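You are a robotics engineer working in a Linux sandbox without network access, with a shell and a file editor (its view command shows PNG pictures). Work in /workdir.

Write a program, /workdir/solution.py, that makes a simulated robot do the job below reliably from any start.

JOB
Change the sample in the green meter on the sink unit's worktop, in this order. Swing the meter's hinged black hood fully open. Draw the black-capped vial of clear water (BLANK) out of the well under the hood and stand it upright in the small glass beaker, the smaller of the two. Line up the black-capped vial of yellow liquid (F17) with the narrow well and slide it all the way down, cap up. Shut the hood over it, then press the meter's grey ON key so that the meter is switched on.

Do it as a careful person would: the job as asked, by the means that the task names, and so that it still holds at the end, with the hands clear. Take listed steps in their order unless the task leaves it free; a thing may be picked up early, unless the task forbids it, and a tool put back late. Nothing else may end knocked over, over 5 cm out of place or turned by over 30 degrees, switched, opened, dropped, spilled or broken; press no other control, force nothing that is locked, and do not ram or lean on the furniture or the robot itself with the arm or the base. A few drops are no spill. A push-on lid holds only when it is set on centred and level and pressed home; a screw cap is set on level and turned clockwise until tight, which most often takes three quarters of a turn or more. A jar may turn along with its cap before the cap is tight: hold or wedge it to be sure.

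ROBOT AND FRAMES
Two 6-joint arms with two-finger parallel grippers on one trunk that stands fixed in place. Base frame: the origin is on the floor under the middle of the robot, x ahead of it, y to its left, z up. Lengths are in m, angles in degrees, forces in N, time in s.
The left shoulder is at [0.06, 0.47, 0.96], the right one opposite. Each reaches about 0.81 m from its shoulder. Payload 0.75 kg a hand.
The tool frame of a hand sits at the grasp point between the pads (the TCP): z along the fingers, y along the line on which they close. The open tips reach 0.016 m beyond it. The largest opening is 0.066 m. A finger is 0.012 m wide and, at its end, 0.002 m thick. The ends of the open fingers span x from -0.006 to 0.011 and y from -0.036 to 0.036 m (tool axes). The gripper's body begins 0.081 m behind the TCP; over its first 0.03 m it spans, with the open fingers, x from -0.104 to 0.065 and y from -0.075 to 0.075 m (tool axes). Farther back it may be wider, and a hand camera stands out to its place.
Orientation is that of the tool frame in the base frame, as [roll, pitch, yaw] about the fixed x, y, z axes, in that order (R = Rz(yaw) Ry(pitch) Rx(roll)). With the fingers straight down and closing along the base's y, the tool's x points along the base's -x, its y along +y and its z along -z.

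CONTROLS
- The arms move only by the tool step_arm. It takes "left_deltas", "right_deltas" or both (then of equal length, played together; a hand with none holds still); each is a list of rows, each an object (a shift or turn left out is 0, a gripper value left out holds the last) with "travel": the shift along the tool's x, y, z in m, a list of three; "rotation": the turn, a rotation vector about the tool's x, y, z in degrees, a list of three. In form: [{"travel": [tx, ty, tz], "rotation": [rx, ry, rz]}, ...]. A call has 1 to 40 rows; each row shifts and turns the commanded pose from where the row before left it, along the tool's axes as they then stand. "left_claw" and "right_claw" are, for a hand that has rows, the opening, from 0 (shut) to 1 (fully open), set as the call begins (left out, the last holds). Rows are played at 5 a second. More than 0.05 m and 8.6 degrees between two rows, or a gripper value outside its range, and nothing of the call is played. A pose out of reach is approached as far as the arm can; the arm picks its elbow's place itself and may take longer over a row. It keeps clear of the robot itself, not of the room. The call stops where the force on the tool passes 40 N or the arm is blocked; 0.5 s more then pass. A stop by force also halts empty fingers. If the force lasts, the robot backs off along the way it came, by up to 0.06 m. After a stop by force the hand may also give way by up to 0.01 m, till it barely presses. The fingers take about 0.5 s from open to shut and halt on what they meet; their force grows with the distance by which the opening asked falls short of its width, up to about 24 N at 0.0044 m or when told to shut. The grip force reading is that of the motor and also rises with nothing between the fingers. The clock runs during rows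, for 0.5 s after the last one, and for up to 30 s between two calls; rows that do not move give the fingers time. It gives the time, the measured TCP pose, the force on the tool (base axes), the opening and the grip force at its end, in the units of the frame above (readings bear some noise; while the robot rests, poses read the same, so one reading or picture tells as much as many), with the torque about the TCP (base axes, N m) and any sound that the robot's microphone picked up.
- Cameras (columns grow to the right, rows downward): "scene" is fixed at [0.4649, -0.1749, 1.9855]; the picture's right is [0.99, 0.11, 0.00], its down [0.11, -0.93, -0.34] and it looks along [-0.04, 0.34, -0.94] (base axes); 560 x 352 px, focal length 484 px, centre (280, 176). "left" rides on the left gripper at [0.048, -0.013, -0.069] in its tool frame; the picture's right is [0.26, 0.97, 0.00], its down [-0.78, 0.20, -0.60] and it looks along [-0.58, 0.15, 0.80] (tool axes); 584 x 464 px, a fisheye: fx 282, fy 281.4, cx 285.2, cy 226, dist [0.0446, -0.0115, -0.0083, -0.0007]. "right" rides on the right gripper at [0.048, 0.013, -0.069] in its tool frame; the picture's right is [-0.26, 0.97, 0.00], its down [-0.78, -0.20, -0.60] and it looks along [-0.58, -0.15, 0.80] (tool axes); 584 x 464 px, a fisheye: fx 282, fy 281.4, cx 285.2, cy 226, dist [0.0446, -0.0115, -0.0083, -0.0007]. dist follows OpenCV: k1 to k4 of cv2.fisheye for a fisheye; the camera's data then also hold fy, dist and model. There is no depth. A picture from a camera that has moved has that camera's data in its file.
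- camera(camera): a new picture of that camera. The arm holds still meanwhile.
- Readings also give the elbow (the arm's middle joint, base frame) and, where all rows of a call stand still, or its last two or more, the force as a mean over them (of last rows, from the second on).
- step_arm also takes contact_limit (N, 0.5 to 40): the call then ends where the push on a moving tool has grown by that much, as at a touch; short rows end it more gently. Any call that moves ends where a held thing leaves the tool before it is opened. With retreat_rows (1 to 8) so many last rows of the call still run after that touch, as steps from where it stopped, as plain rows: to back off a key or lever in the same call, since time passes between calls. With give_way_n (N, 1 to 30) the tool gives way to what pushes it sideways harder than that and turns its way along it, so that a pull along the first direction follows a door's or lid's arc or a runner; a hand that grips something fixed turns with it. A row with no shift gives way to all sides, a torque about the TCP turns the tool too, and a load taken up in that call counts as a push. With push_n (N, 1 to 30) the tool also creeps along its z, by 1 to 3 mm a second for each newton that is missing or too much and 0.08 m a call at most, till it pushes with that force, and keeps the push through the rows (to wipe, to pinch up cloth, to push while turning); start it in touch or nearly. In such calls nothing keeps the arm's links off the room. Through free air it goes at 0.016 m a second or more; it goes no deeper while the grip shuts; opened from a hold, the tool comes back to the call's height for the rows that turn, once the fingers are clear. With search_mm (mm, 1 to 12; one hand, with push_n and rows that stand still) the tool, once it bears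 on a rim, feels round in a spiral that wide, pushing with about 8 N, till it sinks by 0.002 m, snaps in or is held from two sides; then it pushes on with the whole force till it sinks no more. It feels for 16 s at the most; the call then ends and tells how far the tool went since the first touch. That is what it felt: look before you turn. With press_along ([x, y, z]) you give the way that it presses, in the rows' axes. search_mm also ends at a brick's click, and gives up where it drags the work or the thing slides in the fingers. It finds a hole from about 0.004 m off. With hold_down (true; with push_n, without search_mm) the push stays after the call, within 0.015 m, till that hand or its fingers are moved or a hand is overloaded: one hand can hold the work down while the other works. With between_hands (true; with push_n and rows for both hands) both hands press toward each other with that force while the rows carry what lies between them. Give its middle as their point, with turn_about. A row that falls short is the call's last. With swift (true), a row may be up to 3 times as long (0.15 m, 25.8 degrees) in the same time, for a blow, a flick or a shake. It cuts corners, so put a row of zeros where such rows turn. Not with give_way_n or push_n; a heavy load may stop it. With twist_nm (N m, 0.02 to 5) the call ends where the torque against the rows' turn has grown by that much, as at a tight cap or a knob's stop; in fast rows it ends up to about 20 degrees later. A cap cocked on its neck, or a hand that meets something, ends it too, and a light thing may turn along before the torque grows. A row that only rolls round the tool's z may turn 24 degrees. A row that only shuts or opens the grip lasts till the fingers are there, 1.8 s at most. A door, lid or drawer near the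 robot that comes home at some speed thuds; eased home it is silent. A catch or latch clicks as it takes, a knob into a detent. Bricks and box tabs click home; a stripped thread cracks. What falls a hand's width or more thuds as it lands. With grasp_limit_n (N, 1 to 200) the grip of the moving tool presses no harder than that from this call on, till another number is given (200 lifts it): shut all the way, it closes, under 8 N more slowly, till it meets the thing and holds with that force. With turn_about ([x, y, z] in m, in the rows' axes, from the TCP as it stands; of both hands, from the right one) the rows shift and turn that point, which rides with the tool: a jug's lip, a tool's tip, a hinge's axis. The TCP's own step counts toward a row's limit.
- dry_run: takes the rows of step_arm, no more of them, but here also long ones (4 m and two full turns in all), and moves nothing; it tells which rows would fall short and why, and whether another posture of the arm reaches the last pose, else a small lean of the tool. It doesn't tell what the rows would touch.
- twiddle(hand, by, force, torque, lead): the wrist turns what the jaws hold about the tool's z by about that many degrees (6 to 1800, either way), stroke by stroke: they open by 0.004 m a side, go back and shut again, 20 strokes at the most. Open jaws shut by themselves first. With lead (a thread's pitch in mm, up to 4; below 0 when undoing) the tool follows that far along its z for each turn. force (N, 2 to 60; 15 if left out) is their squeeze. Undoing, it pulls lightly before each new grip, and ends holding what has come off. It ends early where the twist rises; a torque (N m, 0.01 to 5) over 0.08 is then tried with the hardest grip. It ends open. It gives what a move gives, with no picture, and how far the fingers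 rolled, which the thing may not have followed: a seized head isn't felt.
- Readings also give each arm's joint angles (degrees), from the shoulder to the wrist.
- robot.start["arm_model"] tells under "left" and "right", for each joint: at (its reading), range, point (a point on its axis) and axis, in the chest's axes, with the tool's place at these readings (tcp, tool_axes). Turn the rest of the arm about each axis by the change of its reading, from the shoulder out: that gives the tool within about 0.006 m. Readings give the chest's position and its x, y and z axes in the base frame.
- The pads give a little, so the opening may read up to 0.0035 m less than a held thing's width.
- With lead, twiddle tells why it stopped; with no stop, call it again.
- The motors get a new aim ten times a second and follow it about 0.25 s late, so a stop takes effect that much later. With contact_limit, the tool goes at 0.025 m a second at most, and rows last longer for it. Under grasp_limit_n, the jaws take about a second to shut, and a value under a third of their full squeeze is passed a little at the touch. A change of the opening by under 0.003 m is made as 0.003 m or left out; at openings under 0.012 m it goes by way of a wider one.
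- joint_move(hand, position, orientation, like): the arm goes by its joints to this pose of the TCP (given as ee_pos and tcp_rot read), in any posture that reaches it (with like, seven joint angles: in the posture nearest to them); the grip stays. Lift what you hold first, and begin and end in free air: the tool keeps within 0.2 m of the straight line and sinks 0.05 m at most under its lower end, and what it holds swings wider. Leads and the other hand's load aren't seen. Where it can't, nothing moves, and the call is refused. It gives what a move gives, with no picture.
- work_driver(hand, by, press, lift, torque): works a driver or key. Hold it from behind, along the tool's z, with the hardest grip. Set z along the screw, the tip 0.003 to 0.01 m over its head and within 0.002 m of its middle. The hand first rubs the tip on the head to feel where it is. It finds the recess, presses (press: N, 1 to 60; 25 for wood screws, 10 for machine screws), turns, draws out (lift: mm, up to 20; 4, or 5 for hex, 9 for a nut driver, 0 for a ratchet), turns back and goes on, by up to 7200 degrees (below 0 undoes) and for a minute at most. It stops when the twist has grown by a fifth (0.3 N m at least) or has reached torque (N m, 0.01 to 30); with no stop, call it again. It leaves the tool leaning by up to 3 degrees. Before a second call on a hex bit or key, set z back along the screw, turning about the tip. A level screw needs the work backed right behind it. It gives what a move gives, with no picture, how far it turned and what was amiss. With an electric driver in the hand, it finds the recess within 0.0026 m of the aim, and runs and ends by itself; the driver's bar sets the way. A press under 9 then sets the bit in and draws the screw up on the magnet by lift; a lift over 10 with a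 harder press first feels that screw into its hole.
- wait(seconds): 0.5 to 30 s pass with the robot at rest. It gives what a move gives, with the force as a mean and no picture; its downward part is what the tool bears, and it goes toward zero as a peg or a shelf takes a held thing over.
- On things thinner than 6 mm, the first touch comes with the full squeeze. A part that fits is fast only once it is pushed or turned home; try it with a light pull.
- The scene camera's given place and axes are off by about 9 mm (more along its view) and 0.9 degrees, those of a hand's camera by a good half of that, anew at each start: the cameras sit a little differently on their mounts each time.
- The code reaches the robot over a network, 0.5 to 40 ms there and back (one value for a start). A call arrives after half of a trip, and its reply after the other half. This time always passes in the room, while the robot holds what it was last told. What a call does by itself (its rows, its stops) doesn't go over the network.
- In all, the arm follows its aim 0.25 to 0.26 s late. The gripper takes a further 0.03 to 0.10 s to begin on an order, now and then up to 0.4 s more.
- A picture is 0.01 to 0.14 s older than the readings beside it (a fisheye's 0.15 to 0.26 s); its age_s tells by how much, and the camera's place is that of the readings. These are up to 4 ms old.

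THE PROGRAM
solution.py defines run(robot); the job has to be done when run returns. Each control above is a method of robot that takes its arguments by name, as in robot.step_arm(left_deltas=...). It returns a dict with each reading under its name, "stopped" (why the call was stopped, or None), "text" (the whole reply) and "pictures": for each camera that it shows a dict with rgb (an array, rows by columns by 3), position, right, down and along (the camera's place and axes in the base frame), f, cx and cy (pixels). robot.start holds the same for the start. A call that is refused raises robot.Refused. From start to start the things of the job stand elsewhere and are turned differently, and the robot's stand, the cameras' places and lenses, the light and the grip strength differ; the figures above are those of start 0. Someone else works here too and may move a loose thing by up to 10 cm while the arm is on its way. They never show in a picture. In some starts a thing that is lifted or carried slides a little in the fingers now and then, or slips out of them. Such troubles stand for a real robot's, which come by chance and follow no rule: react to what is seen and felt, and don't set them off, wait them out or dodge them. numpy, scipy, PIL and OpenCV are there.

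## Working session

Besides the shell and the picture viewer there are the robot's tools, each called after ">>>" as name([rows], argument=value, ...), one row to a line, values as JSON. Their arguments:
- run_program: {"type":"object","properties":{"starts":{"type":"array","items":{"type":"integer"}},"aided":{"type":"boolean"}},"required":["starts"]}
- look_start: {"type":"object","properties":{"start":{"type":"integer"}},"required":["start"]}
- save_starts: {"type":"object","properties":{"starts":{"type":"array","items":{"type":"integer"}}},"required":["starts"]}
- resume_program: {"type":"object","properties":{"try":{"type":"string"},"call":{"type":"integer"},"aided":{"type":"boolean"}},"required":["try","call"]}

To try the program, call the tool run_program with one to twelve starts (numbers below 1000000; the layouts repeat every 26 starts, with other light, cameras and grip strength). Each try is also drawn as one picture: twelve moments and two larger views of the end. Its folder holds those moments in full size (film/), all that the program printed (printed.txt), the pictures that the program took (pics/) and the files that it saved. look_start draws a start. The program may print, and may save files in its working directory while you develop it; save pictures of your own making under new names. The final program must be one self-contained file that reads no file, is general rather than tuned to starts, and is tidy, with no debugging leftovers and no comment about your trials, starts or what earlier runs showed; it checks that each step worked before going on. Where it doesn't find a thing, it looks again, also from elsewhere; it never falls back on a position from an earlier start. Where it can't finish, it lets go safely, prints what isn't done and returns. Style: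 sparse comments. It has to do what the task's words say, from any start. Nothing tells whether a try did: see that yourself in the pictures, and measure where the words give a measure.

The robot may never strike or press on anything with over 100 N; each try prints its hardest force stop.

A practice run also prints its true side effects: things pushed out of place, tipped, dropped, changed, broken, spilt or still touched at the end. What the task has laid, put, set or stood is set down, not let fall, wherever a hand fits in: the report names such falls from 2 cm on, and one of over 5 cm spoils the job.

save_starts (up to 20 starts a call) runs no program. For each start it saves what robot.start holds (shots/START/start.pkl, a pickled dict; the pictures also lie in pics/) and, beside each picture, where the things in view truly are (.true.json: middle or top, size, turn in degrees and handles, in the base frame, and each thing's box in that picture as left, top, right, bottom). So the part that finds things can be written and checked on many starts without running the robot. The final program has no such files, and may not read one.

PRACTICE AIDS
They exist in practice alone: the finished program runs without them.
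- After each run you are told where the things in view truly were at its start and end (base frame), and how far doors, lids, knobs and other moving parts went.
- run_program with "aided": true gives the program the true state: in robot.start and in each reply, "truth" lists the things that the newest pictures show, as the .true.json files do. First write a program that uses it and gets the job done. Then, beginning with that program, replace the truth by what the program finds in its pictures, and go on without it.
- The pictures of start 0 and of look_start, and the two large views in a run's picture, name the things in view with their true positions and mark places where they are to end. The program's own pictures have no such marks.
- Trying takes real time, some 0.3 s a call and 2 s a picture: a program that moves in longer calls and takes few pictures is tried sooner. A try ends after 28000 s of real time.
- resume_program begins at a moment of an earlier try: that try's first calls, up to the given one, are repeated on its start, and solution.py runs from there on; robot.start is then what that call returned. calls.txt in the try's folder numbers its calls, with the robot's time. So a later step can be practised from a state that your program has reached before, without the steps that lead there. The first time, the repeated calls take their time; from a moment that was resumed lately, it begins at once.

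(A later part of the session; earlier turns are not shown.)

```bash
cd /workdir && ls && wc -l src/* solution.py && cat build.sh
```

```text
__pycache__
base.py
build.sh
cal.pkl
edge.py
ends.py
fault.sh
faults.py
geo.py
kin.pkl
lib.py
mont.py
mv.py
nt.sh
old
pics
runs
shots
solution.py
src
st.py
start0
summ.py
t1.py
t10.py
t11.py
t12.py
t13.py
t14.py
t15.py
t16.py
t17.py
t18.py
t19.py
t2.py
t20.py
t21.py
t22.py
t23.py
t3.py
t4.py
t5.py
t6.py
t7.py
t8.py
t9.py
truth.py
v
    83 src/a_geo.py
   193 src/b_pic.py
    88 src/c_model.py
   115 src/c_model2.py
   248 src/d_arm.py
   386 src/e_bench.py
   331 src/f_job.py
    91 src/z_dev.py
  1535 solution.py
  3070 total
#!/bin/sh
cd /workdir/src && cat [a-w]_*.py > ../solution.py; [ "$1" = final ] || cat z_dev.py >> ../solution.py; python -m py_compile ../solution.py
```

```bash
cd /workdir && cat src/a_geo.py src/b_pic.py
```

```text
"""Change the sample in the turbidity meter.

The arms' readings are too rough for the well, so the meter itself serves as a
calibration target: every picture of it refines a model of where the hands truly are.
"""
import contextlib
import itertools

import cv2
import numpy as np
from scipy.spatial.transform import Rotation

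UP = np.array([0.0, 0.0, 1.0])
ARMS = ('left', 'right')


class Trouble(Exception):
    pass


# ---------------------------------------------------------------- geometry

def unit(v):
    return v / (np.linalg.norm(v, axis=-1, keepdims=True) + 1e-12)


def turn(vector):
    return cv2.Rodrigues(np.array(vector, float))[0]


def frame(place=(0, 0, 0), axes=np.eye(3)):
    T = np.eye(4)
    T[:3, :3], T[:3, 3] = axes, place
    return T


def inverse(T):
    return frame(-T[:3, 3] @ T[:3, :3], T[:3, :3].T)


def apply(T, points):
    return np.asarray(points, float) @ T[:3, :3].T + T[:3, 3]


def nudge(T, twist):
    return frame(T[:3, 3] + twist[:3], turn(twist[3:6]) @ T[:3, :3])


def shifted(T, by):
    return frame(T[:3, 3] + by, T[:3, :3])


def gap(A, B):
    """The twist that takes B to A."""
    return np.r_[A[:3, 3] - B[:3, 3], Rotation.from_matrix(A[:3, :3] @ B[:3, :3].T).as_rotvec()]


def hand_pose(place, heading, tilt, point=(0, 0, 0)):
    """Tool pose with its `point` at `place`, the fingers raised from plumb by `tilt` toward `heading`."""
    axes = turn(np.radians(heading) * UP) @ turn([0, np.radians(180 - tilt), 0])
    return frame(np.asarray(place) - axes @ point, axes)


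def box(xs, ys, zs):
    return np.array(list(itertools.product(xs, ys, zs)), float)


def ring(radius, z=0.0, x=0.0, n=48):
    a = np.arange(n) * 2 * np.pi / n
    return np.column_stack([x + radius * np.cos(a), radius * np.sin(a), np.full(n, z)])


def cylinder(radius, z0, z1, x=0.0):
    return np.vstack([ring(radius, z0, x), ring(radius, z1, x)])


def rounded_box(xs, ys, zs, radius):
    u, v = np.meshgrid(*[np.linspace(0, np.pi / 2, 5)] * 2)
    octant = np.stack([np.cos(u) * np.cos(v), np.sin(u) * np.cos(v), np.sin(v)], -1).reshape(-1, 3)
    signs = box((-1, 1), (-1, 1), (-1, 1))
    return np.vstack([c + s * radius * (octant - 1) for c, s in zip(box(xs, ys, zs), signs)])


# ---------------------------------------------------------------- pictures

class Picture:
    def __init__(self, data):
        self.rgb = np.asarray(data['rgb'], np.float32)
        self.grey = cv2.GaussianBlur(self.rgb @ np.float32([0.5, 0.4, 0.1]), (0, 0), 0.7)
        plain = self.rgb[self.grey > np.median(self.grey)]
        balanced = self.rgb * (plain[:, 1].mean() / np.mean(plain, 0))
        red, green, blue = cv2.split(cv2.GaussianBlur(balanced, (0, 0), 1.0))
        self.yellow = np.minimum(red, green) - blue
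        axes = Rotation.from_matrix(np.column_stack([data['right'], data['down'], data['along']]))
        self.given = frame(data['position'], axes.as_matrix())
        self.pose = self.given
        self.focal = np.array([data['f'], data.get('fy') or data['f']])
        self.centre = np.array([data['cx'], data['cy']])
        self.dist = data.get('dist')
        self.from_hand = self.dist is not None
        self.hidden = np.zeros(self.grey.shape, np.float32)
        self.hidden[:4] = self.hidden[-4:] = self.hidden[:, :4] = self.hidden[:, -4:] = 1
        if self.from_hand:
            rows, cols = np.indices(self.grey.shape)
            self.hidden[np.hypot(cols - self.centre[0], rows - self.centre[1]) > 305] = 1

    def stretch(self, angle):
        return 1 + sum(k * np.minimum(angle, 1.25) ** (2 * i + 2) for i, k in enumerate(self.dist))

    def project(self, points):
        """Pixels of points given in the camera's frame."""
        xy, z = points[..., :2], points[..., 2:]
        if not self.from_hand:
            return xy / z * self.focal + self.centre
        angle = np.arctan2(np.linalg.norm(xy, axis=-1, keepdims=True), z)
        return unit(xy) * angle * self.stretch(angle) * self.focal + self.centre

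    def pixels(self, points):
        return self.project(apply(inverse(self.pose), points))

    def on_plane(self, pixels, z):
        xy = (np.asarray(pixels, float) - self.centre) / self.focal
        radius = np.linalg.norm(xy, axis=-1, keepdims=True)
        angle = np.arctan(radius)
        if self.from_hand:
            for _ in range(8):
                angle = radius / self.stretch(angle)
        rays = np.concatenate([unit(xy) * np.sin(angle), np.cos(angle)], -1) @ self.pose[:3, :3].T
        return self.pose[:3, 3] + rays * (z - self.pose[2, 3]) / np.minimum(rays[..., 2:], -1e-3)

    def fill(self, outline):
        mask = np.zeros(self.grey.shape, np.uint8)
        cv2.fillPoly(mask, [np.round(outline).astype(np.int32)], 1)
        return mask

    def mask(self, solid, T, margin=2):
        """What a convex solid at T covers."""
        mask = self.fill(silhouette(self, solid, inverse(self.pose) @ T)[1])
        return cv2.dilate(mask, np.ones((2 * margin + 1,) * 2, np.uint8)).astype(np.float32)

    def hide(self, solid, T, margin=4):
        self.hidden = np.maximum(self.hidden, self.mask(solid, T, margin))

    def shows(self, points):
        return sample(self.hidden, self.pixels(points)) == 0


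def sample(image, pixels):
    flat = np.asarray(pixels, np.float32).reshape(-1, 2)
    grid = np.resize(flat, (len(flat) // 1024 + 1, 1024, 2))
    values = cv2.remap(image, grid, None, cv2.INTER_LINEAR, borderMode=cv2.BORDER_REPLICATE)
    return values.reshape(-1, *image.shape[2:])[:len(flat)].reshape(np.shape(pixels)[:-1] + image.shape[2:])


def silhouette(pic, solid, T, step=4.0):
    """Points along a convex solid's outline, their pixels, outward normals and which are not corners."""
    eye = inverse(T)[:3, 3]
    rays = solid - eye
    ahead = unit(np.clip(eye, solid.min(0), solid.max(0)) - eye)
    across = unit(np.cross(ahead, [0.3, 0.5, 0.81]))
    flat = rays @ np.column_stack([across, np.cross(ahead, across)]) / np.maximum(rays @ ahead, 1e-4)[:, None]
    first = rays[cv2.convexHull(flat.astype(np.float32), returnPoints=False)[:, 0]]
    second = np.roll(first, -1, 0)
    spans = np.linalg.norm(unit(first) - unit(second), axis=1) + 1e-9
    ends = np.r_[0, np.cumsum(spans)]
    along = np.linspace(0, ends[-1], max(24, int(ends[-1] * pic.focal[0] / step)), endpoint=False)
    k = np.searchsorted(ends, along, 'right') - 1
    share = (along - ends[k]) / spans[k]
    near, far = np.linalg.norm(first[k], axis=1), np.linalg.norm(second[k], axis=1)
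    share = share * near / (share * near + (1 - share) * far)
    points = eye + first[k] + (second[k] - first[k]) * share[:, None]
    pixels = pic.project(apply(T, points))
    forth, back = unit(np.roll(pixels, -1, 0) - pixels), unit(pixels - np.roll(pixels, 1, 0))
    normals = unit(forth + back)[:, ::-1] * [1, -1]
    if np.sum(normals * (pixels - pixels.mean(0))) < 0:
        normals = -normals
    return points, pixels, normals, np.sum(forth * back, 1) > 0.9


BRIGHT, DARK, LINE = 1, -1, 0


class Part:
    """A convex solid that is BRIGHT or DARK against what lies round it, or has a dark LINE round it.

    Higher layers hide lower ones; `keep` picks the points of its outline that can be trusted.
    The outline of a `fuzzy` one tells its place but not its size.
    """

    def __init__(self, solid, sign=DARK, layer=0, keep=None, channel='grey', fuzzy=False):
        self.solid, self.sign, self.layer, self.keep = solid, sign, layer, keep
        self.channel, self.fuzzy = channel, fuzzy


def outlines(pic, parts, frames, hidden, step=4.0):
    """For each part, the points of its outline that are in plain sight."""
    shapes = [silhouette(pic, part.solid, T, step) for part, T in zip(parts, frames)]
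    covers = [cv2.dilate(pic.fill(shape[1]), np.ones((5, 5), np.uint8)) for shape in shapes]
    for k, (part, (points, pixels, normals, ok)) in enumerate(zip(parts, shapes)):
        cols, rows = np.clip(np.round(pixels), 0, np.array(hidden.shape[::-1]) - 1).astype(int).T
        ok = ok & (hidden[rows, cols] == 0)
        for j, other in enumerate(parts):
            if j != k and other.layer >= part.layer:
                ok &= covers[j][rows, cols] == 0
        if part.keep:
            ok &= part.keep(points)
        yield points[ok], pixels[ok], normals[ok]


def seek_edges(image, pixels, normals, sign, reach):
    """How far along each normal the nearest fitting edge lies, and whether there is one."""
    span = 6 if sign == LINE else 2
    steps = np.arange(-2 * reach - span - 1, 2 * reach + span + 2) / 2
    line = pixels[:, None] + normals[:, None] * steps[:, None]
    side = normals[:, None, ::-1] * [1, -1]
    profile = np.mean([sample(image, line + side * s) for s in (-1.3, 0, 1.3)], 0)
    inner, middle, outer = profile[:, :-2 * span], profile[:, span:-span], profile[:, 2 * span:]
    steps = steps[span:-span]
    if sign == LINE:
        slope, strength = (inner + outer) / 2 - middle, 1.5 * (np.minimum(inner, outer) - middle)
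    else:
        slope = strength = sign * (inner - outer)
    strength = strength / np.sqrt(np.abs(inner + outer) + 20)
    rows, last = np.arange(len(pixels)), len(steps) - 2
    best = np.clip(np.argmax(strength * np.exp(-0.35 * (steps / reach) ** 2), 1), 1, last)
    for _ in range(2):
        best = np.clip(best - 1 + np.argmax([slope[rows, best + d] for d in (-1, 0, 1)], 0), 1, last)
    before, peak, after = (slope[rows, best + d] for d in (-1, 0, 1))
    fine = 0.25 * (before - after) / np.minimum(before - 2 * peak + after, -1e-6)
    return steps[best] + fine, (strength[rows, best] > 0.6) & (np.abs(fine) < 0.3)


def solve(residuals, x, prior, scale):
    """Robust Gauss-Newton steps; gives the result and what the residuals tell about it."""
    told = np.zeros_like(prior)
    for _ in range(4):
        r = residuals(x)
        J = np.column_stack([(residuals(x + d) - r) / 1e-5 for d in np.eye(len(x)) * 1e-5])
        weight = 1 / (1 + (r / scale) ** 2) / (2 * scale) ** 2
        told = J.T @ (J * weight[:, None])
        x = x - np.linalg.solve(told + prior, J.T @ (weight * r) + prior @ x)
    return x, told


class Fit:
    """Pulls the outlines of parts onto a picture's edges; place(x) gives their frames in the camera's."""

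    def __init__(self, pic, parts, place, spread, reaches, start=None, hidden=None):
        prior = np.linalg.inv(spread if np.ndim(spread) == 2 else np.diag(np.square(spread)))
        self.x = np.zeros(len(prior)) if start is None else np.array(start, float)
        hidden = pic.hidden if hidden is None else hidden
        for reach in reaches:
            self.found, self.sought = [], []
            for part, (points, pixels, normals) in zip(parts, outlines(pic, parts, place(self.x), hidden)):
                offset, ok = seek_edges(getattr(pic, part.channel), pixels, normals, part.sign, reach)
                self.found.append((points[ok], (pixels + normals * offset[:, None])[ok], normals[ok]))
                self.sought.append(len(points))

            def misses(x):
                gaps = [np.sum((pic.project(apply(T, points)) - edges) * normals, 1)
                        for T, (points, edges, normals) in zip(place(x), self.found)]
                return [g - g.mean() if part.fuzzy and len(g) else g for g, part in zip(gaps, parts)]
            self.x, self.told = solve(lambda x: np.concatenate(misses(x)), self.x, prior, max(0.4, reach / 5))
        self.hits = [int(np.sum(np.abs(m) < 0.7)) for m in misses(self.x)]
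        self.count = sum(self.hits)
        self.share = self.count / max(sum(self.sought), 1)
        self.error = np.sqrt(np.diag(np.linalg.inv(self.told + prior)))


def contrast(pic, pixels, normals, width, hidden=None):
    """Mean relative step in brightness against the normals, over the last axis but one."""
    inner, outer = sample(pic.grey, pixels - normals * width), sample(pic.grey, pixels + normals * width)
    seen = sample(pic.hidden if hidden is None else hidden, pixels) == 0
    return np.mean(np.clip((inner - outer) / (inner + outer + 10), -0.1, 0.28) * seen, -1)
```

```bash
cd /workdir && cat src/c_model.py src/c_model2.py src/d_arm.py
```

```text
# ---------------------------------------------------------------- shapes

# The meter's frame lies under its middle on the worktop, x toward the hood.
WORKTOP = 0.91
METER_TOP = 0.052
WELL = np.array([0.0526, 0.0, 0.012])
ON_KEY = np.array([-0.083, 0.02, 0.0552])
READ_KEY = np.array([-0.083, -0.02, 0.0552])
PIVOT = np.array([0.0971, 0.0, 0.0576])
TAB = np.array([0.009, 0.0, 0.092])
HOOD_OPEN = np.radians(100)
KEY = box((-0.0097, 0.0097), (-0.0125, 0.0125), (-0.001, 0))
DISPLAY = Part(box((-0.0525, -0.023), (-0.0358, 0.0358), (0.0528, 0.053)), DARK, 1)
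CASE = Part(rounded_box((-0.1074, 0.1074), (-0.0478, 0.0478), (0, METER_TOP), 0.0078))
BODY = [CASE, DISPLAY, Part(KEY + READ_KEY, BRIGHT, 1), Part(KEY + ON_KEY, BRIGHT, 1),
        Part(cylinder(0.0429, 0.0523, 0.0525, WELL[0]), DARK, 2)]
HOOD = [Part(box((0.0188, 0.086), (-0.0335, 0.0335), (0.0526, 0.0947)), DARK, 3),
        Part(rounded_box((0.0026, 0.023), (-0.0178, 0.0178), (0.0889, 0.095), 0.002), DARK, 3)]

# The frames of the vials and the beaker lie at the middle of their foot.
CAP_RADIUS, CAP_LOW, CAP_HIGH = 0.0131, 0.0607, 0.073
CAP = Part(cylinder(CAP_RADIUS, CAP_LOW, CAP_HIGH), DARK, 1)
LIQUID = Part(cylinder(0.012, 0.0005, 0.0418), BRIGHT, 0, lambda p: p[:, 2] < 0.038, 'yellow', fuzzy=True)
VIAL = cylinder(CAP_RADIUS, 0, CAP_HIGH)
RIM_RADIUS, RIM_HEIGHT, BEAKER_FLOOR = 0.0259, 0.0707, 0.003
RIM = Part(ring(RIM_RADIUS, RIM_HEIGHT), LINE)

# The point between the fingertips that things are held by, and the tips' end (tool frame).
GRIP = np.array([0.004, 0.0, 0.009])
TIP = np.array([0.004, 0.0, 0.016])
PALM = [box((-0.104, 0.065), (-0.075, 0.075), (-0.111, -0.081)), box((-0.15, 0.04), (-0.04, 0.04), (-0.18, -0.111))]


def hood_frame(angle):
    axes = turn([0, angle, 0])
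    return frame(PIVOT - axes @ PIVOT, axes)


def jaws(solid, opening):
    return [(solid + [0, opening / 2, 0]) * [1, side, 1] for side in (-1, 1)]


def fingers(opening, root=((-0.0167, 0.0176), (0.0043, 0.0212), (-0.028,))):
    return jaws(np.vstack([box((-0.001, 0.0088), (0, 0.0019), (0.016,)), box(*root)]), opening)


def hand_solids(opening):
    knuckle = box((0.0, 0.033), (0.005, 0.028), (-0.065, -0.04))
    return fingers(opening, ((-0.03, 0.025), (0.007, 0.036), (-0.065,))) + jaws(knuckle, opening)


def edge_points(solids, step=0.01):
    return np.vstack([np.linspace(a, b, int(np.linalg.norm(a - b) / step) + 4)
                      for solid in solids for a, b in itertools.combinations(solid, 2)])


def box_distance(points, T, solid):
    local = apply(inverse(T), points)
    return np.linalg.norm(local - np.clip(local, solid.min(0), solid.max(0)), axis=1).min()


def tube_distance(points, T, outer, height, inner=0.0):
    local = apply(inverse(T), points)
    radii = np.hypot(local[:, 0], local[:, 1])
    return np.hypot(radii - np.clip(radii, inner, outer), local[:, 2] - np.clip(local[:, 2], 0, height)).min()


# ---------------------------------------------------------------- finding things

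def fit_mount(pic, given, opening):
    """The camera's true place on the hand, from the outline of the fingers."""
    parts = [Part(solid, keep=lambda p: p[:, 2] > -0.022) for solid in fingers(opening)]
    view = inverse(given)
    shapes = [silhouette(pic, part.solid, view, 5) for part in parts]
    points, _, normals, _ = (np.concatenate(column) for column in zip(*shapes))
    points, normals = points[points[:, 2] > -0.012], normals[points[:, 2] > -0.012]
    shifts = box(*[np.arange(-0.02, 0.0201, 0.001)] * 2, np.arange(-0.025, 0.0251, 0.0025)) @ given[:3, :3].T
    score = np.concatenate([contrast(pic, pic.project(apply(view, points - some[:, None])), -normals, 3)
                            for some in np.array_split(shifts, 40)])
    fits = []
    while len(fits) < 5 and not any(fit.share > 0.95 for fit in fits):
        shift = shifts[np.argmax(score)]
        score[np.linalg.norm(shifts - shift, axis=1) < 0.004] = -1
        fits.append(Fit(pic, parts, lambda x: [inverse(nudge(given, x))] * 2, [0.007] * 6, (6, 4, 3, 2, 2),
                        np.r_[shift, 0, 0, 0]))
    best = max(fits, key=lambda fit: fit.share)
    return nudge(given, best.x), best

class PlanView:
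    """A picture laid out on level planes, in cells of a millimetre."""
    CELL, BORDER, DIRECTIONS = 0.001, 32, 32

    def __init__(self, pic, zone):
        self.pic = pic
        pad = self.CELL * self.BORDER
        self.grid = np.stack(np.meshgrid(*[np.arange(low - pad, high + pad, self.CELL) for low, high in zone],
                                         indexing='ij'), -1)

    def layer(self, z, image):
        """The image on the plane at z; not a number where it cannot be seen."""
        pixels = self.pic.pixels(np.dstack([self.grid, np.full(self.grid.shape[:2], z)]))
        return np.where(sample(self.pic.hidden, pixels) == 0, sample(image, pixels), np.nan)

    def round_about(self, layer, radius):
        """For each direction, the layer as it is `radius` away from every cell."""
        size = tuple(np.array(layer.shape[::-1]) - 2 * self.BORDER)
        for x, y, _ in ring(radius / self.CELL, n=self.DIRECTIONS) + self.BORDER:
            yield cv2.warpAffine(layer, np.float32([[1, 0, -y], [0, 1, -x]]), size)

    def peaks(self, score, least, z):
        score = cv2.GaussianBlur(score, (0, 0), 0.6)
        best = (score == cv2.dilate(score, np.ones((21, 21), np.uint8))) & (score > least)
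        cells = sorted(np.argwhere(best), key=lambda cell: -score[tuple(cell)])[:5]
        return [frame(np.r_[self.grid[tuple(cell + self.BORDER)], z]) for cell in cells]


def zone_about(place, radius):
    return [(place[0] - radius, place[0] + radius), (place[1] - radius, place[1] + radius)]


def spot_rims(pic, zone, floor):
    """Likely poses of the small beaker, best first."""
    view = PlanView(pic, zone)
    layer = view.layer(floor + RIM_HEIGHT, pic.grey)
    rings = [view.round_about(layer, RIM_RADIUS + d) for d in (-0.0035, 0, 0.0035)]
    score = sum(np.nan_to_num(np.clip((np.minimum(inner, outer) - line) / (0.06 * (outer + 30)), -0.3, 1))
                for inner, line, outer in zip(*rings))
    return view.peaks(score / view.DIRECTIONS, 0.2, floor)


def spot_caps(pic, zone, floor):
    """Likely poses of black-capped vials that stand upright, best first."""
    view = PlanView(pic, zone)
    layers = [view.layer(floor + z, pic.grey) for z in (CAP_LOW, CAP_HIGH)]
    rings = [view.round_about(layer, CAP_RADIUS + d) for d in (-0.004, 0.004) for layer in layers]
    score = sum(np.nan_to_num(np.tanh((np.fmax(c, d) - np.fmax(a, b)) / (0.4 * np.fmax(c, d) + 4)))
                for a, b, c, d in zip(*rings))
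    return view.peaks(score / view.DIRECTIONS, 0.55, floor)


def about_cap(pose, twist):
    """A pose shifted along the thing's own axes and turned about its cap's middle."""
    middle = (CAP_LOW + CAP_HIGH) / 2 * UP
    return pose @ nudge(frame(middle), np.asarray(twist)) @ frame(-middle)


def fit_thing(pic, parts, pose, spread, reaches):
    view = inverse(pic.pose)
    fit = Fit(pic, parts, lambda x: [view @ about_cap(pose, x)] * len(parts), np.add(spread, 1e-6), reaches)
    return about_cap(pose, fit.x), fit


def is_yellow(pic, vial):
    """Whether a vial's lower half is yellow; None where the picture cannot tell."""
    pixels = pic.pixels(apply(vial, box((-0.004, 0.004), (-0.004, 0.004), np.arange(0.01, 0.036, 0.005))))
    grey, cap = sample(pic.grey, pixels), sample(pic.grey, pic.pixels(apply(vial, [CAP_HIGH * UP])))
    seen = (sample(np.maximum(pic.hidden, pic.mask(CAP.solid, vial)), pixels) == 0) & (grey > 1.5 * cap)
    if pic.from_hand and seen.sum() >= 6:
        return bool(np.median((sample(pic.yellow, pixels) / (grey + 20))[seen]) > 0.1)


def meter_frames(view, hood):
    return [view] * len(BODY) + [view @ hood_frame(hood)] * len(HOOD)


def meter_outline(pic, view, hood):
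    """Outline points in the camera's frame, with normals that point to the darker side."""
    parts, frames = BODY + HOOD, meter_frames(view, hood)
    shapes = list(outlines(pic, parts, frames, np.zeros_like(pic.hidden), 5))
    return (np.vstack([apply(T, shape[0]) for T, shape in zip(frames, shapes)]),
            np.vstack([part.sign * shape[2] for part, shape in zip(parts, shapes)]))


def spot_meter(pic, floor, hood):
    """The meter's likely pose, tried out round every yellow patch that may be its READ key."""
    patches = ((pic.yellow > 0.3 * pic.grey + 8) & (pic.hidden == 0)).astype(np.uint8)
    count, labels, stats, middles = cv2.connectedComponentsWithStats(patches)
    best, most = None, 0.12
    for k in range(1, count):
        key = pic.on_plane(middles[k], floor + READ_KEY[2])
        if stats[k, cv2.CC_STAT_AREA] < 12 or np.linalg.norm(key[:2]) > 1.0:
            continue
        spread = pic.on_plane(np.argwhere(labels == k)[:, ::-1], key[2]).std(0)
        if not 0.005 < np.linalg.norm(spread) < 0.014:
            continue
        for yaw in np.radians(np.arange(0, 360, 4)):
            meter = frame(key - turn(yaw * UP) @ READ_KEY, turn(yaw * UP))
            points, normals = meter_outline(pic, inverse(pic.pose) @ meter, hood)
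            score = contrast(pic, pic.project(points), normals, 3)
            if score > most:
                best, most = meter, score
    return best


def spot_hood(pic, meter):
    angles, scores = np.arange(0, HOOD_OPEN + 0.01, np.radians(2.5)), []
    for angle in angles:
        shapes = list(outlines(pic, HOOD, [inverse(pic.pose) @ meter @ hood_frame(angle)] * 2, pic.hidden, 5))
        _, pixels, normals = (np.vstack(column) for column in zip(*shapes))
        scores.append(contrast(pic, pixels, -normals, 4) * np.sqrt(len(pixels)) if len(pixels) else 0)
    return angles[np.argmax(scores)]


# ---------------------------------------------------------------- arms

JOINTS = [0, 1, 3, 4, 5, 6]
WRIST = 0.2
REACH = 0.578
SAG = np.radians([0, 0.38, 0, 0, -0.1, 0])
SAG_PER_LEVER = np.radians([0, 3.1, 1.1, 0, 0, 0])
SLACK = np.radians([0.14, -0.06, 0.42, 0.14, 0.22, 0.12])
SLACK_PER_LEVER = np.radians([0, 2.06, 0, 0, 0, 0])
SAG_DRIFT = np.radians([0.1, 0.18, 0.25, 0.15, 0.15, 0.15])
AIM_NOISE = np.array([0.0006] * 3 + [0.0024] * 3)


class Arm:
    """Moves a hand to true poses, making up for its joints' offsets and for their friction."""

    def __init__(self, robot, name, belief):
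        self.robot, self.name, self.belief = robot, name, belief
        start = robot.start
        model = start['arm_model'][name]
        chest = frame(start['chest position'], np.transpose(start['chest axes']))
        self.home = np.radians(model['at'])[JOINTS]
        self.limits = np.radians(model['range'])[JOINTS]
        self.points = apply(chest, np.array(model['point'])[JOINTS])
        self.axes = unit(np.array(model['axis'])[JOINTS]) @ chest[:3, :3].T
        self.tool = chest @ frame(model['tcp'], Rotation.from_matrix(np.transpose(model['tool_axes'])).as_matrix())
        self.shoulder = self.points[1]
        self.q = self.home
        self.read(start)
        self.command = self.q
        self.mount = self.given_mount = inverse(self.reading) @ Picture(start['pictures'][name]).given
        self.calibrated = self.oriented = self.synced = False
        # A moving joint trails its command by sag + slack * direction; both are learnt on the way.
        self.play = np.r_[SAG, SLACK]
        self.play_spread = np.diag(np.r_[SAG_DRIFT, 0.4 * SAG_DRIFT] ** 2)

    def chain(self, q):
        """The tool's pose and the joints' places and axes."""
        T, places, ways = np.eye(4), [], []
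        for axis, point, angle in zip(self.axes, self.points, q - self.home):
            places.append(apply(T, point))
            ways.append(T[:3, :3] @ axis)
            axes = turn(axis * angle)
            T = T @ frame(point - axes @ point, axes)
        return T @ self.tool, np.array(places), np.array(ways)

    def forward(self, q):
        T, places, ways = self.chain(q)
        return T, np.c_[np.cross(ways, T[:3, 3] - places), ways].T

    def solids(self):
        T, places, _ = self.chain(self.q + self.belief.errors(self.name)[0])
        joint = box(*[(-0.04, 0.04)] * 3)
        return [np.vstack([joint + a, joint + b]) for a, b in zip(places[1:], places[2:])] + [
            apply(T, solid) for solid in hand_solids(self.opening) + PALM]

    def cloud(self, opening):
        """Points all over the hand, in the tool's frame."""
        camera = apply(self.given_mount, box((-0.021, 0.021), (-0.021, 0.021), (-0.025, 0)))
        return edge_points(hand_solids(opening) + PALM + [camera])

    def backward(self, goal, q):
        for _ in range(40):
            T, jacobian = self.forward(q)
            step = np.linalg.solve(jacobian.T @ jacobian + 1e-5 * np.eye(6), jacobian.T @ gap(goal, T))
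            q = q + step / max(1, np.abs(step).max() / 0.4)
            if np.abs(step).max() < 1e-4:
                break
        return q

    def read(self, reply):
        axes = Rotation.from_euler('xyz', reply[self.name + '_tcp_rot'], degrees=True).as_matrix()
        self.reading = frame(reply[self.name + '_ee_pos'], axes)
        self.opening = reply[self.name + '_opening']
        self.q = self.backward(self.reading, np.radians(reply[self.name + '_joint angles'])[JOINTS])

    @property
    def pose(self):
        offsets, rest = self.belief.errors(self.name)
        return nudge(self.forward(self.q + offsets)[0], rest)

    def joints_for(self, goal, near):
        offsets, rest = self.belief.errors(self.name)
        return self.backward(nudge(goal, -rest), near + offsets) - offsets

    def strain(self, goal):
        """How awkward a pose is for the arm: 0 at ease, infinite beyond its reach."""
        if np.linalg.norm(apply(goal, [0, 0, -WRIST]) - self.shoulder) > REACH + 0.015:
            return np.inf
        waist = np.radians(self.heading(goal[:3, 3])) * self.axes[0, 2]
        q = self.joints_for(goal, np.r_[waist, np.radians([0, 80, 0, 70, 0])])
        offsets, rest = self.belief.errors(self.name)
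        stretch = np.linalg.norm(apply(self.forward(q)[0], [0, 0, -WRIST]) - self.shoulder)
        if (np.abs(gap(nudge(self.forward(q + offsets)[0], rest), goal)).max() > 0.001 or stretch > REACH
                or q[4] < np.radians(12) or np.any(np.abs(q - self.limits.mean(1)) > np.ptp(self.limits, axis=1) / 2 - 0.05)):
            return np.inf
        return (max(stretch - REACH + 0.035, 0) / 0.025) ** 2 + (max(0.5 - q[4], 0) / 0.2) ** 2

    def heading(self, place):
        return np.degrees(np.arctan2(*(place - self.shoulder)[1::-1]))

    def lag(self, q, way):
        lever = self.forward(q)[1][2]
        return self.play[:6] + SAG_PER_LEVER * lever + (self.play[6:] + SLACK_PER_LEVER * np.abs(lever)) * way

    def learn(self, way):
        spill = np.linalg.pinv(self.forward(self.q)[1], 0.02) * AIM_NOISE
        noise = spill @ spill.T + np.diag(np.where(way == 0, 1.0, 1e-7))
        H = np.c_[np.eye(6), np.diag(way)]
        gain = self.play_spread @ H.T @ np.linalg.inv(H @ self.play_spread @ H.T + noise)
        self.play += gain @ np.clip(self.command - self.q - self.lag(self.q, way), -0.015, 0.015)
        self.play_spread -= gain @ H @ self.play_spread

    def play_rows(self, commands, **options):
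        """Sends joint commands as rows; gives why the arm stopped, if it did."""
        last, rows = self.forward(self.command)[0], []
        for q in commands:
            goal = self.forward(q)[0]
            twist = gap(goal, last)
            count = int(max(np.linalg.norm(twist[:3]) / 0.045, np.linalg.norm(twist[3:]) / 0.14)) + 1
            for _ in range(count):
                travel, rotation = twist.reshape(2, 3) @ last[:3, :3] / count
                rows.append({'travel': travel.tolist(), 'rotation': np.degrees(rotation).tolist()})
                last = nudge(last, twist / count)
        for first in range(0, len(rows), 40):
            reply = self.robot.step_arm(**{self.name + '_deltas': rows[first:first + 40]}, **options)
            self.read(reply)
            if reply['stopped']:
                self.command, self.synced = self.q, False
                return reply['stopped']
        self.command = commands[-1]

    def follow(self, goals, free=True, **options):
        """Takes the hand through true poses; `free` says that it touches nothing on the way."""
        before, q, way, commands = self.pose, self.q, np.zeros(6), []
        for goal in goals:
            target = self.joints_for(goal, q)
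            driven = np.abs(target - q) > np.radians(0.04)
            way = np.where(driven, np.sign(target - q), way)
            if not commands:
                commands.append(q + self.lag(q, way))
            q = np.where(driven, target, q)
            commands.append(q + self.lag(q, way))
        stopped = self.play_rows(commands + [commands[-1]] * 2, **options)
        self.account(before, stopped)
        if free and not stopped:
            self.learn(way)
        return stopped

    def account(self, before, stopped=None):
        twist = gap(self.pose, before)
        distance = np.linalg.norm(twist[:3]) + 0.1 * np.linalg.norm(twist[3:])
        self.belief.moved(self.name, distance)
        self.play_spread[:6, :6] += np.diag(SAG_DRIFT ** 2) * (8 if stopped else min(0.04 + distance / 0.2, 1))

    def swing(self, goal):
        """A move by the joints through free air, after which the commanded pose is known exactly."""
        before, q = self.pose, self.joints_for(goal, self.q)
        aim = self.forward(q)[0]
        self.read(self.robot.joint_move(
            hand=self.name, position=aim[:3, 3].tolist(), like=np.insert(np.degrees(q), 2, 0).tolist(),
            orientation=Rotation.from_matrix(aim[:3, :3]).as_euler('xyz', degrees=True).tolist()))
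        self.command, self.synced = q, True
        self.account(before)

    def line(self, goal, speed=0.12, start=None):
        start = self.pose if start is None else start
        twist = gap(goal, start)
        count = int(max(np.linalg.norm(twist[:3]), 0.2 * np.linalg.norm(twist[3:])) * 5 / speed) + 2
        shares = np.arange(1, count + 1) / count
        return [nudge(start, twist * (0.5 * s + 0.5 * np.sin(s * np.pi / 2))) for s in shares]

    def go(self, goal, speed=0.12, within=None):
        stopped = self.follow(self.line(goal, speed))
        for _ in range(5 if within else 0):
            miss = np.abs(gap(goal, self.pose))
            if stopped or max(np.hypot(*miss[:2]), 0.6 * miss[2], 0.06 * miss[3:].max()) < within:
                break
            stopped = self.follow([goal])
        return stopped

    def grip(self, width, force=200, rows=4):
        self.read(self.robot.step_arm(**{self.name + '_deltas': [{'travel': [0, 0, 0]}] * rows,
                                         self.name + '_claw': min(width / 0.066, 1.0)}, grasp_limit_n=force))
        return self.opening

    def look(self):
        pic = Picture(self.robot.camera(camera=self.name)['pictures'][self.name])
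        self.q = self.backward(pic.given @ inverse(self.given_mount), self.q)
        pic.pose = self.pose @ self.mount
        if self.calibrated:
            for solid in hand_solids(self.opening):
                pic.hide(solid, self.pose)
        return pic


class Belief:
    """Kalman filter over the meter's pose (x, y, z, yaw) and the errors of both arms and the scene camera."""
    AT = {'left': 4, 'right': 16, 'scene': 28}
    REST = np.array([0.0015] * 3 + [0.005] * 3)

    def __init__(self):
        arm = np.r_[[0.045] * 6, self.REST]
        self.x = np.zeros(34)
        self.spread = np.diag(np.r_[0.05, 0.05, 0.004, 0.1, arm, arm, [0.012] * 3, [0.016] * 3] ** 2)
        self.x[2] = WORKTOP
        self.hood, self.placed = 0.0, False

    @property
    def meter(self):
        return frame(self.x[:3], turn(self.x[3] * UP))

    def errors(self, name):
        return self.x[self.AT[name]:][:6], self.x[self.AT[name] + 6:][:6]

    def moved(self, name, distance):
        rest = self.AT[name] + 6 + np.arange(6)
        fade = np.ones(len(self.x))
        fade[rest] = np.exp(-distance / 0.4)
        self.x *= fade
        self.spread *= np.outer(fade, fade)
        self.spread[rest, rest] += (1 - fade[rest] ** 2) * self.REST ** 2

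    def loosen(self, shift, yaw):
        self.spread[[0, 1, 3], [0, 1, 3]] += np.square([shift, shift, yaw])

    def replace_meter(self, meter):
        self.x[[0, 1, 3]] = *meter[:2, 3], np.arctan2(meter[1, 0], meter[0, 0])
        self.spread[[0, 1, 3]] = self.spread[:, [0, 1, 3]] = 0
        self.loosen(0.04, 0.1)

    def jacobian(self, name, place, joints=None):
        """How a twist of the hand (or scene camera) against the meter follows from the state."""
        H = np.zeros((6, len(self.x)))
        H[:3, :3] = -np.eye(3)
        H[:, 3] = -np.r_[np.cross(UP, place - self.x[:3]), UP]
        block = np.eye(6) if joints is None else np.c_[joints, np.eye(6)]
        H[:, self.AT[name]:self.AT[name] + block.shape[1]] = block
        return H

    def update(self, H, twist, told):
        seen = H @ self.spread @ H.T
        link = self.spread @ H.T
        self.x += link @ np.linalg.solve(seen, twist)
        self.spread -= link @ np.linalg.solve(np.eye(6) + told @ seen, told) @ link.T
        self.spread = (self.spread + self.spread.T) / 2
```

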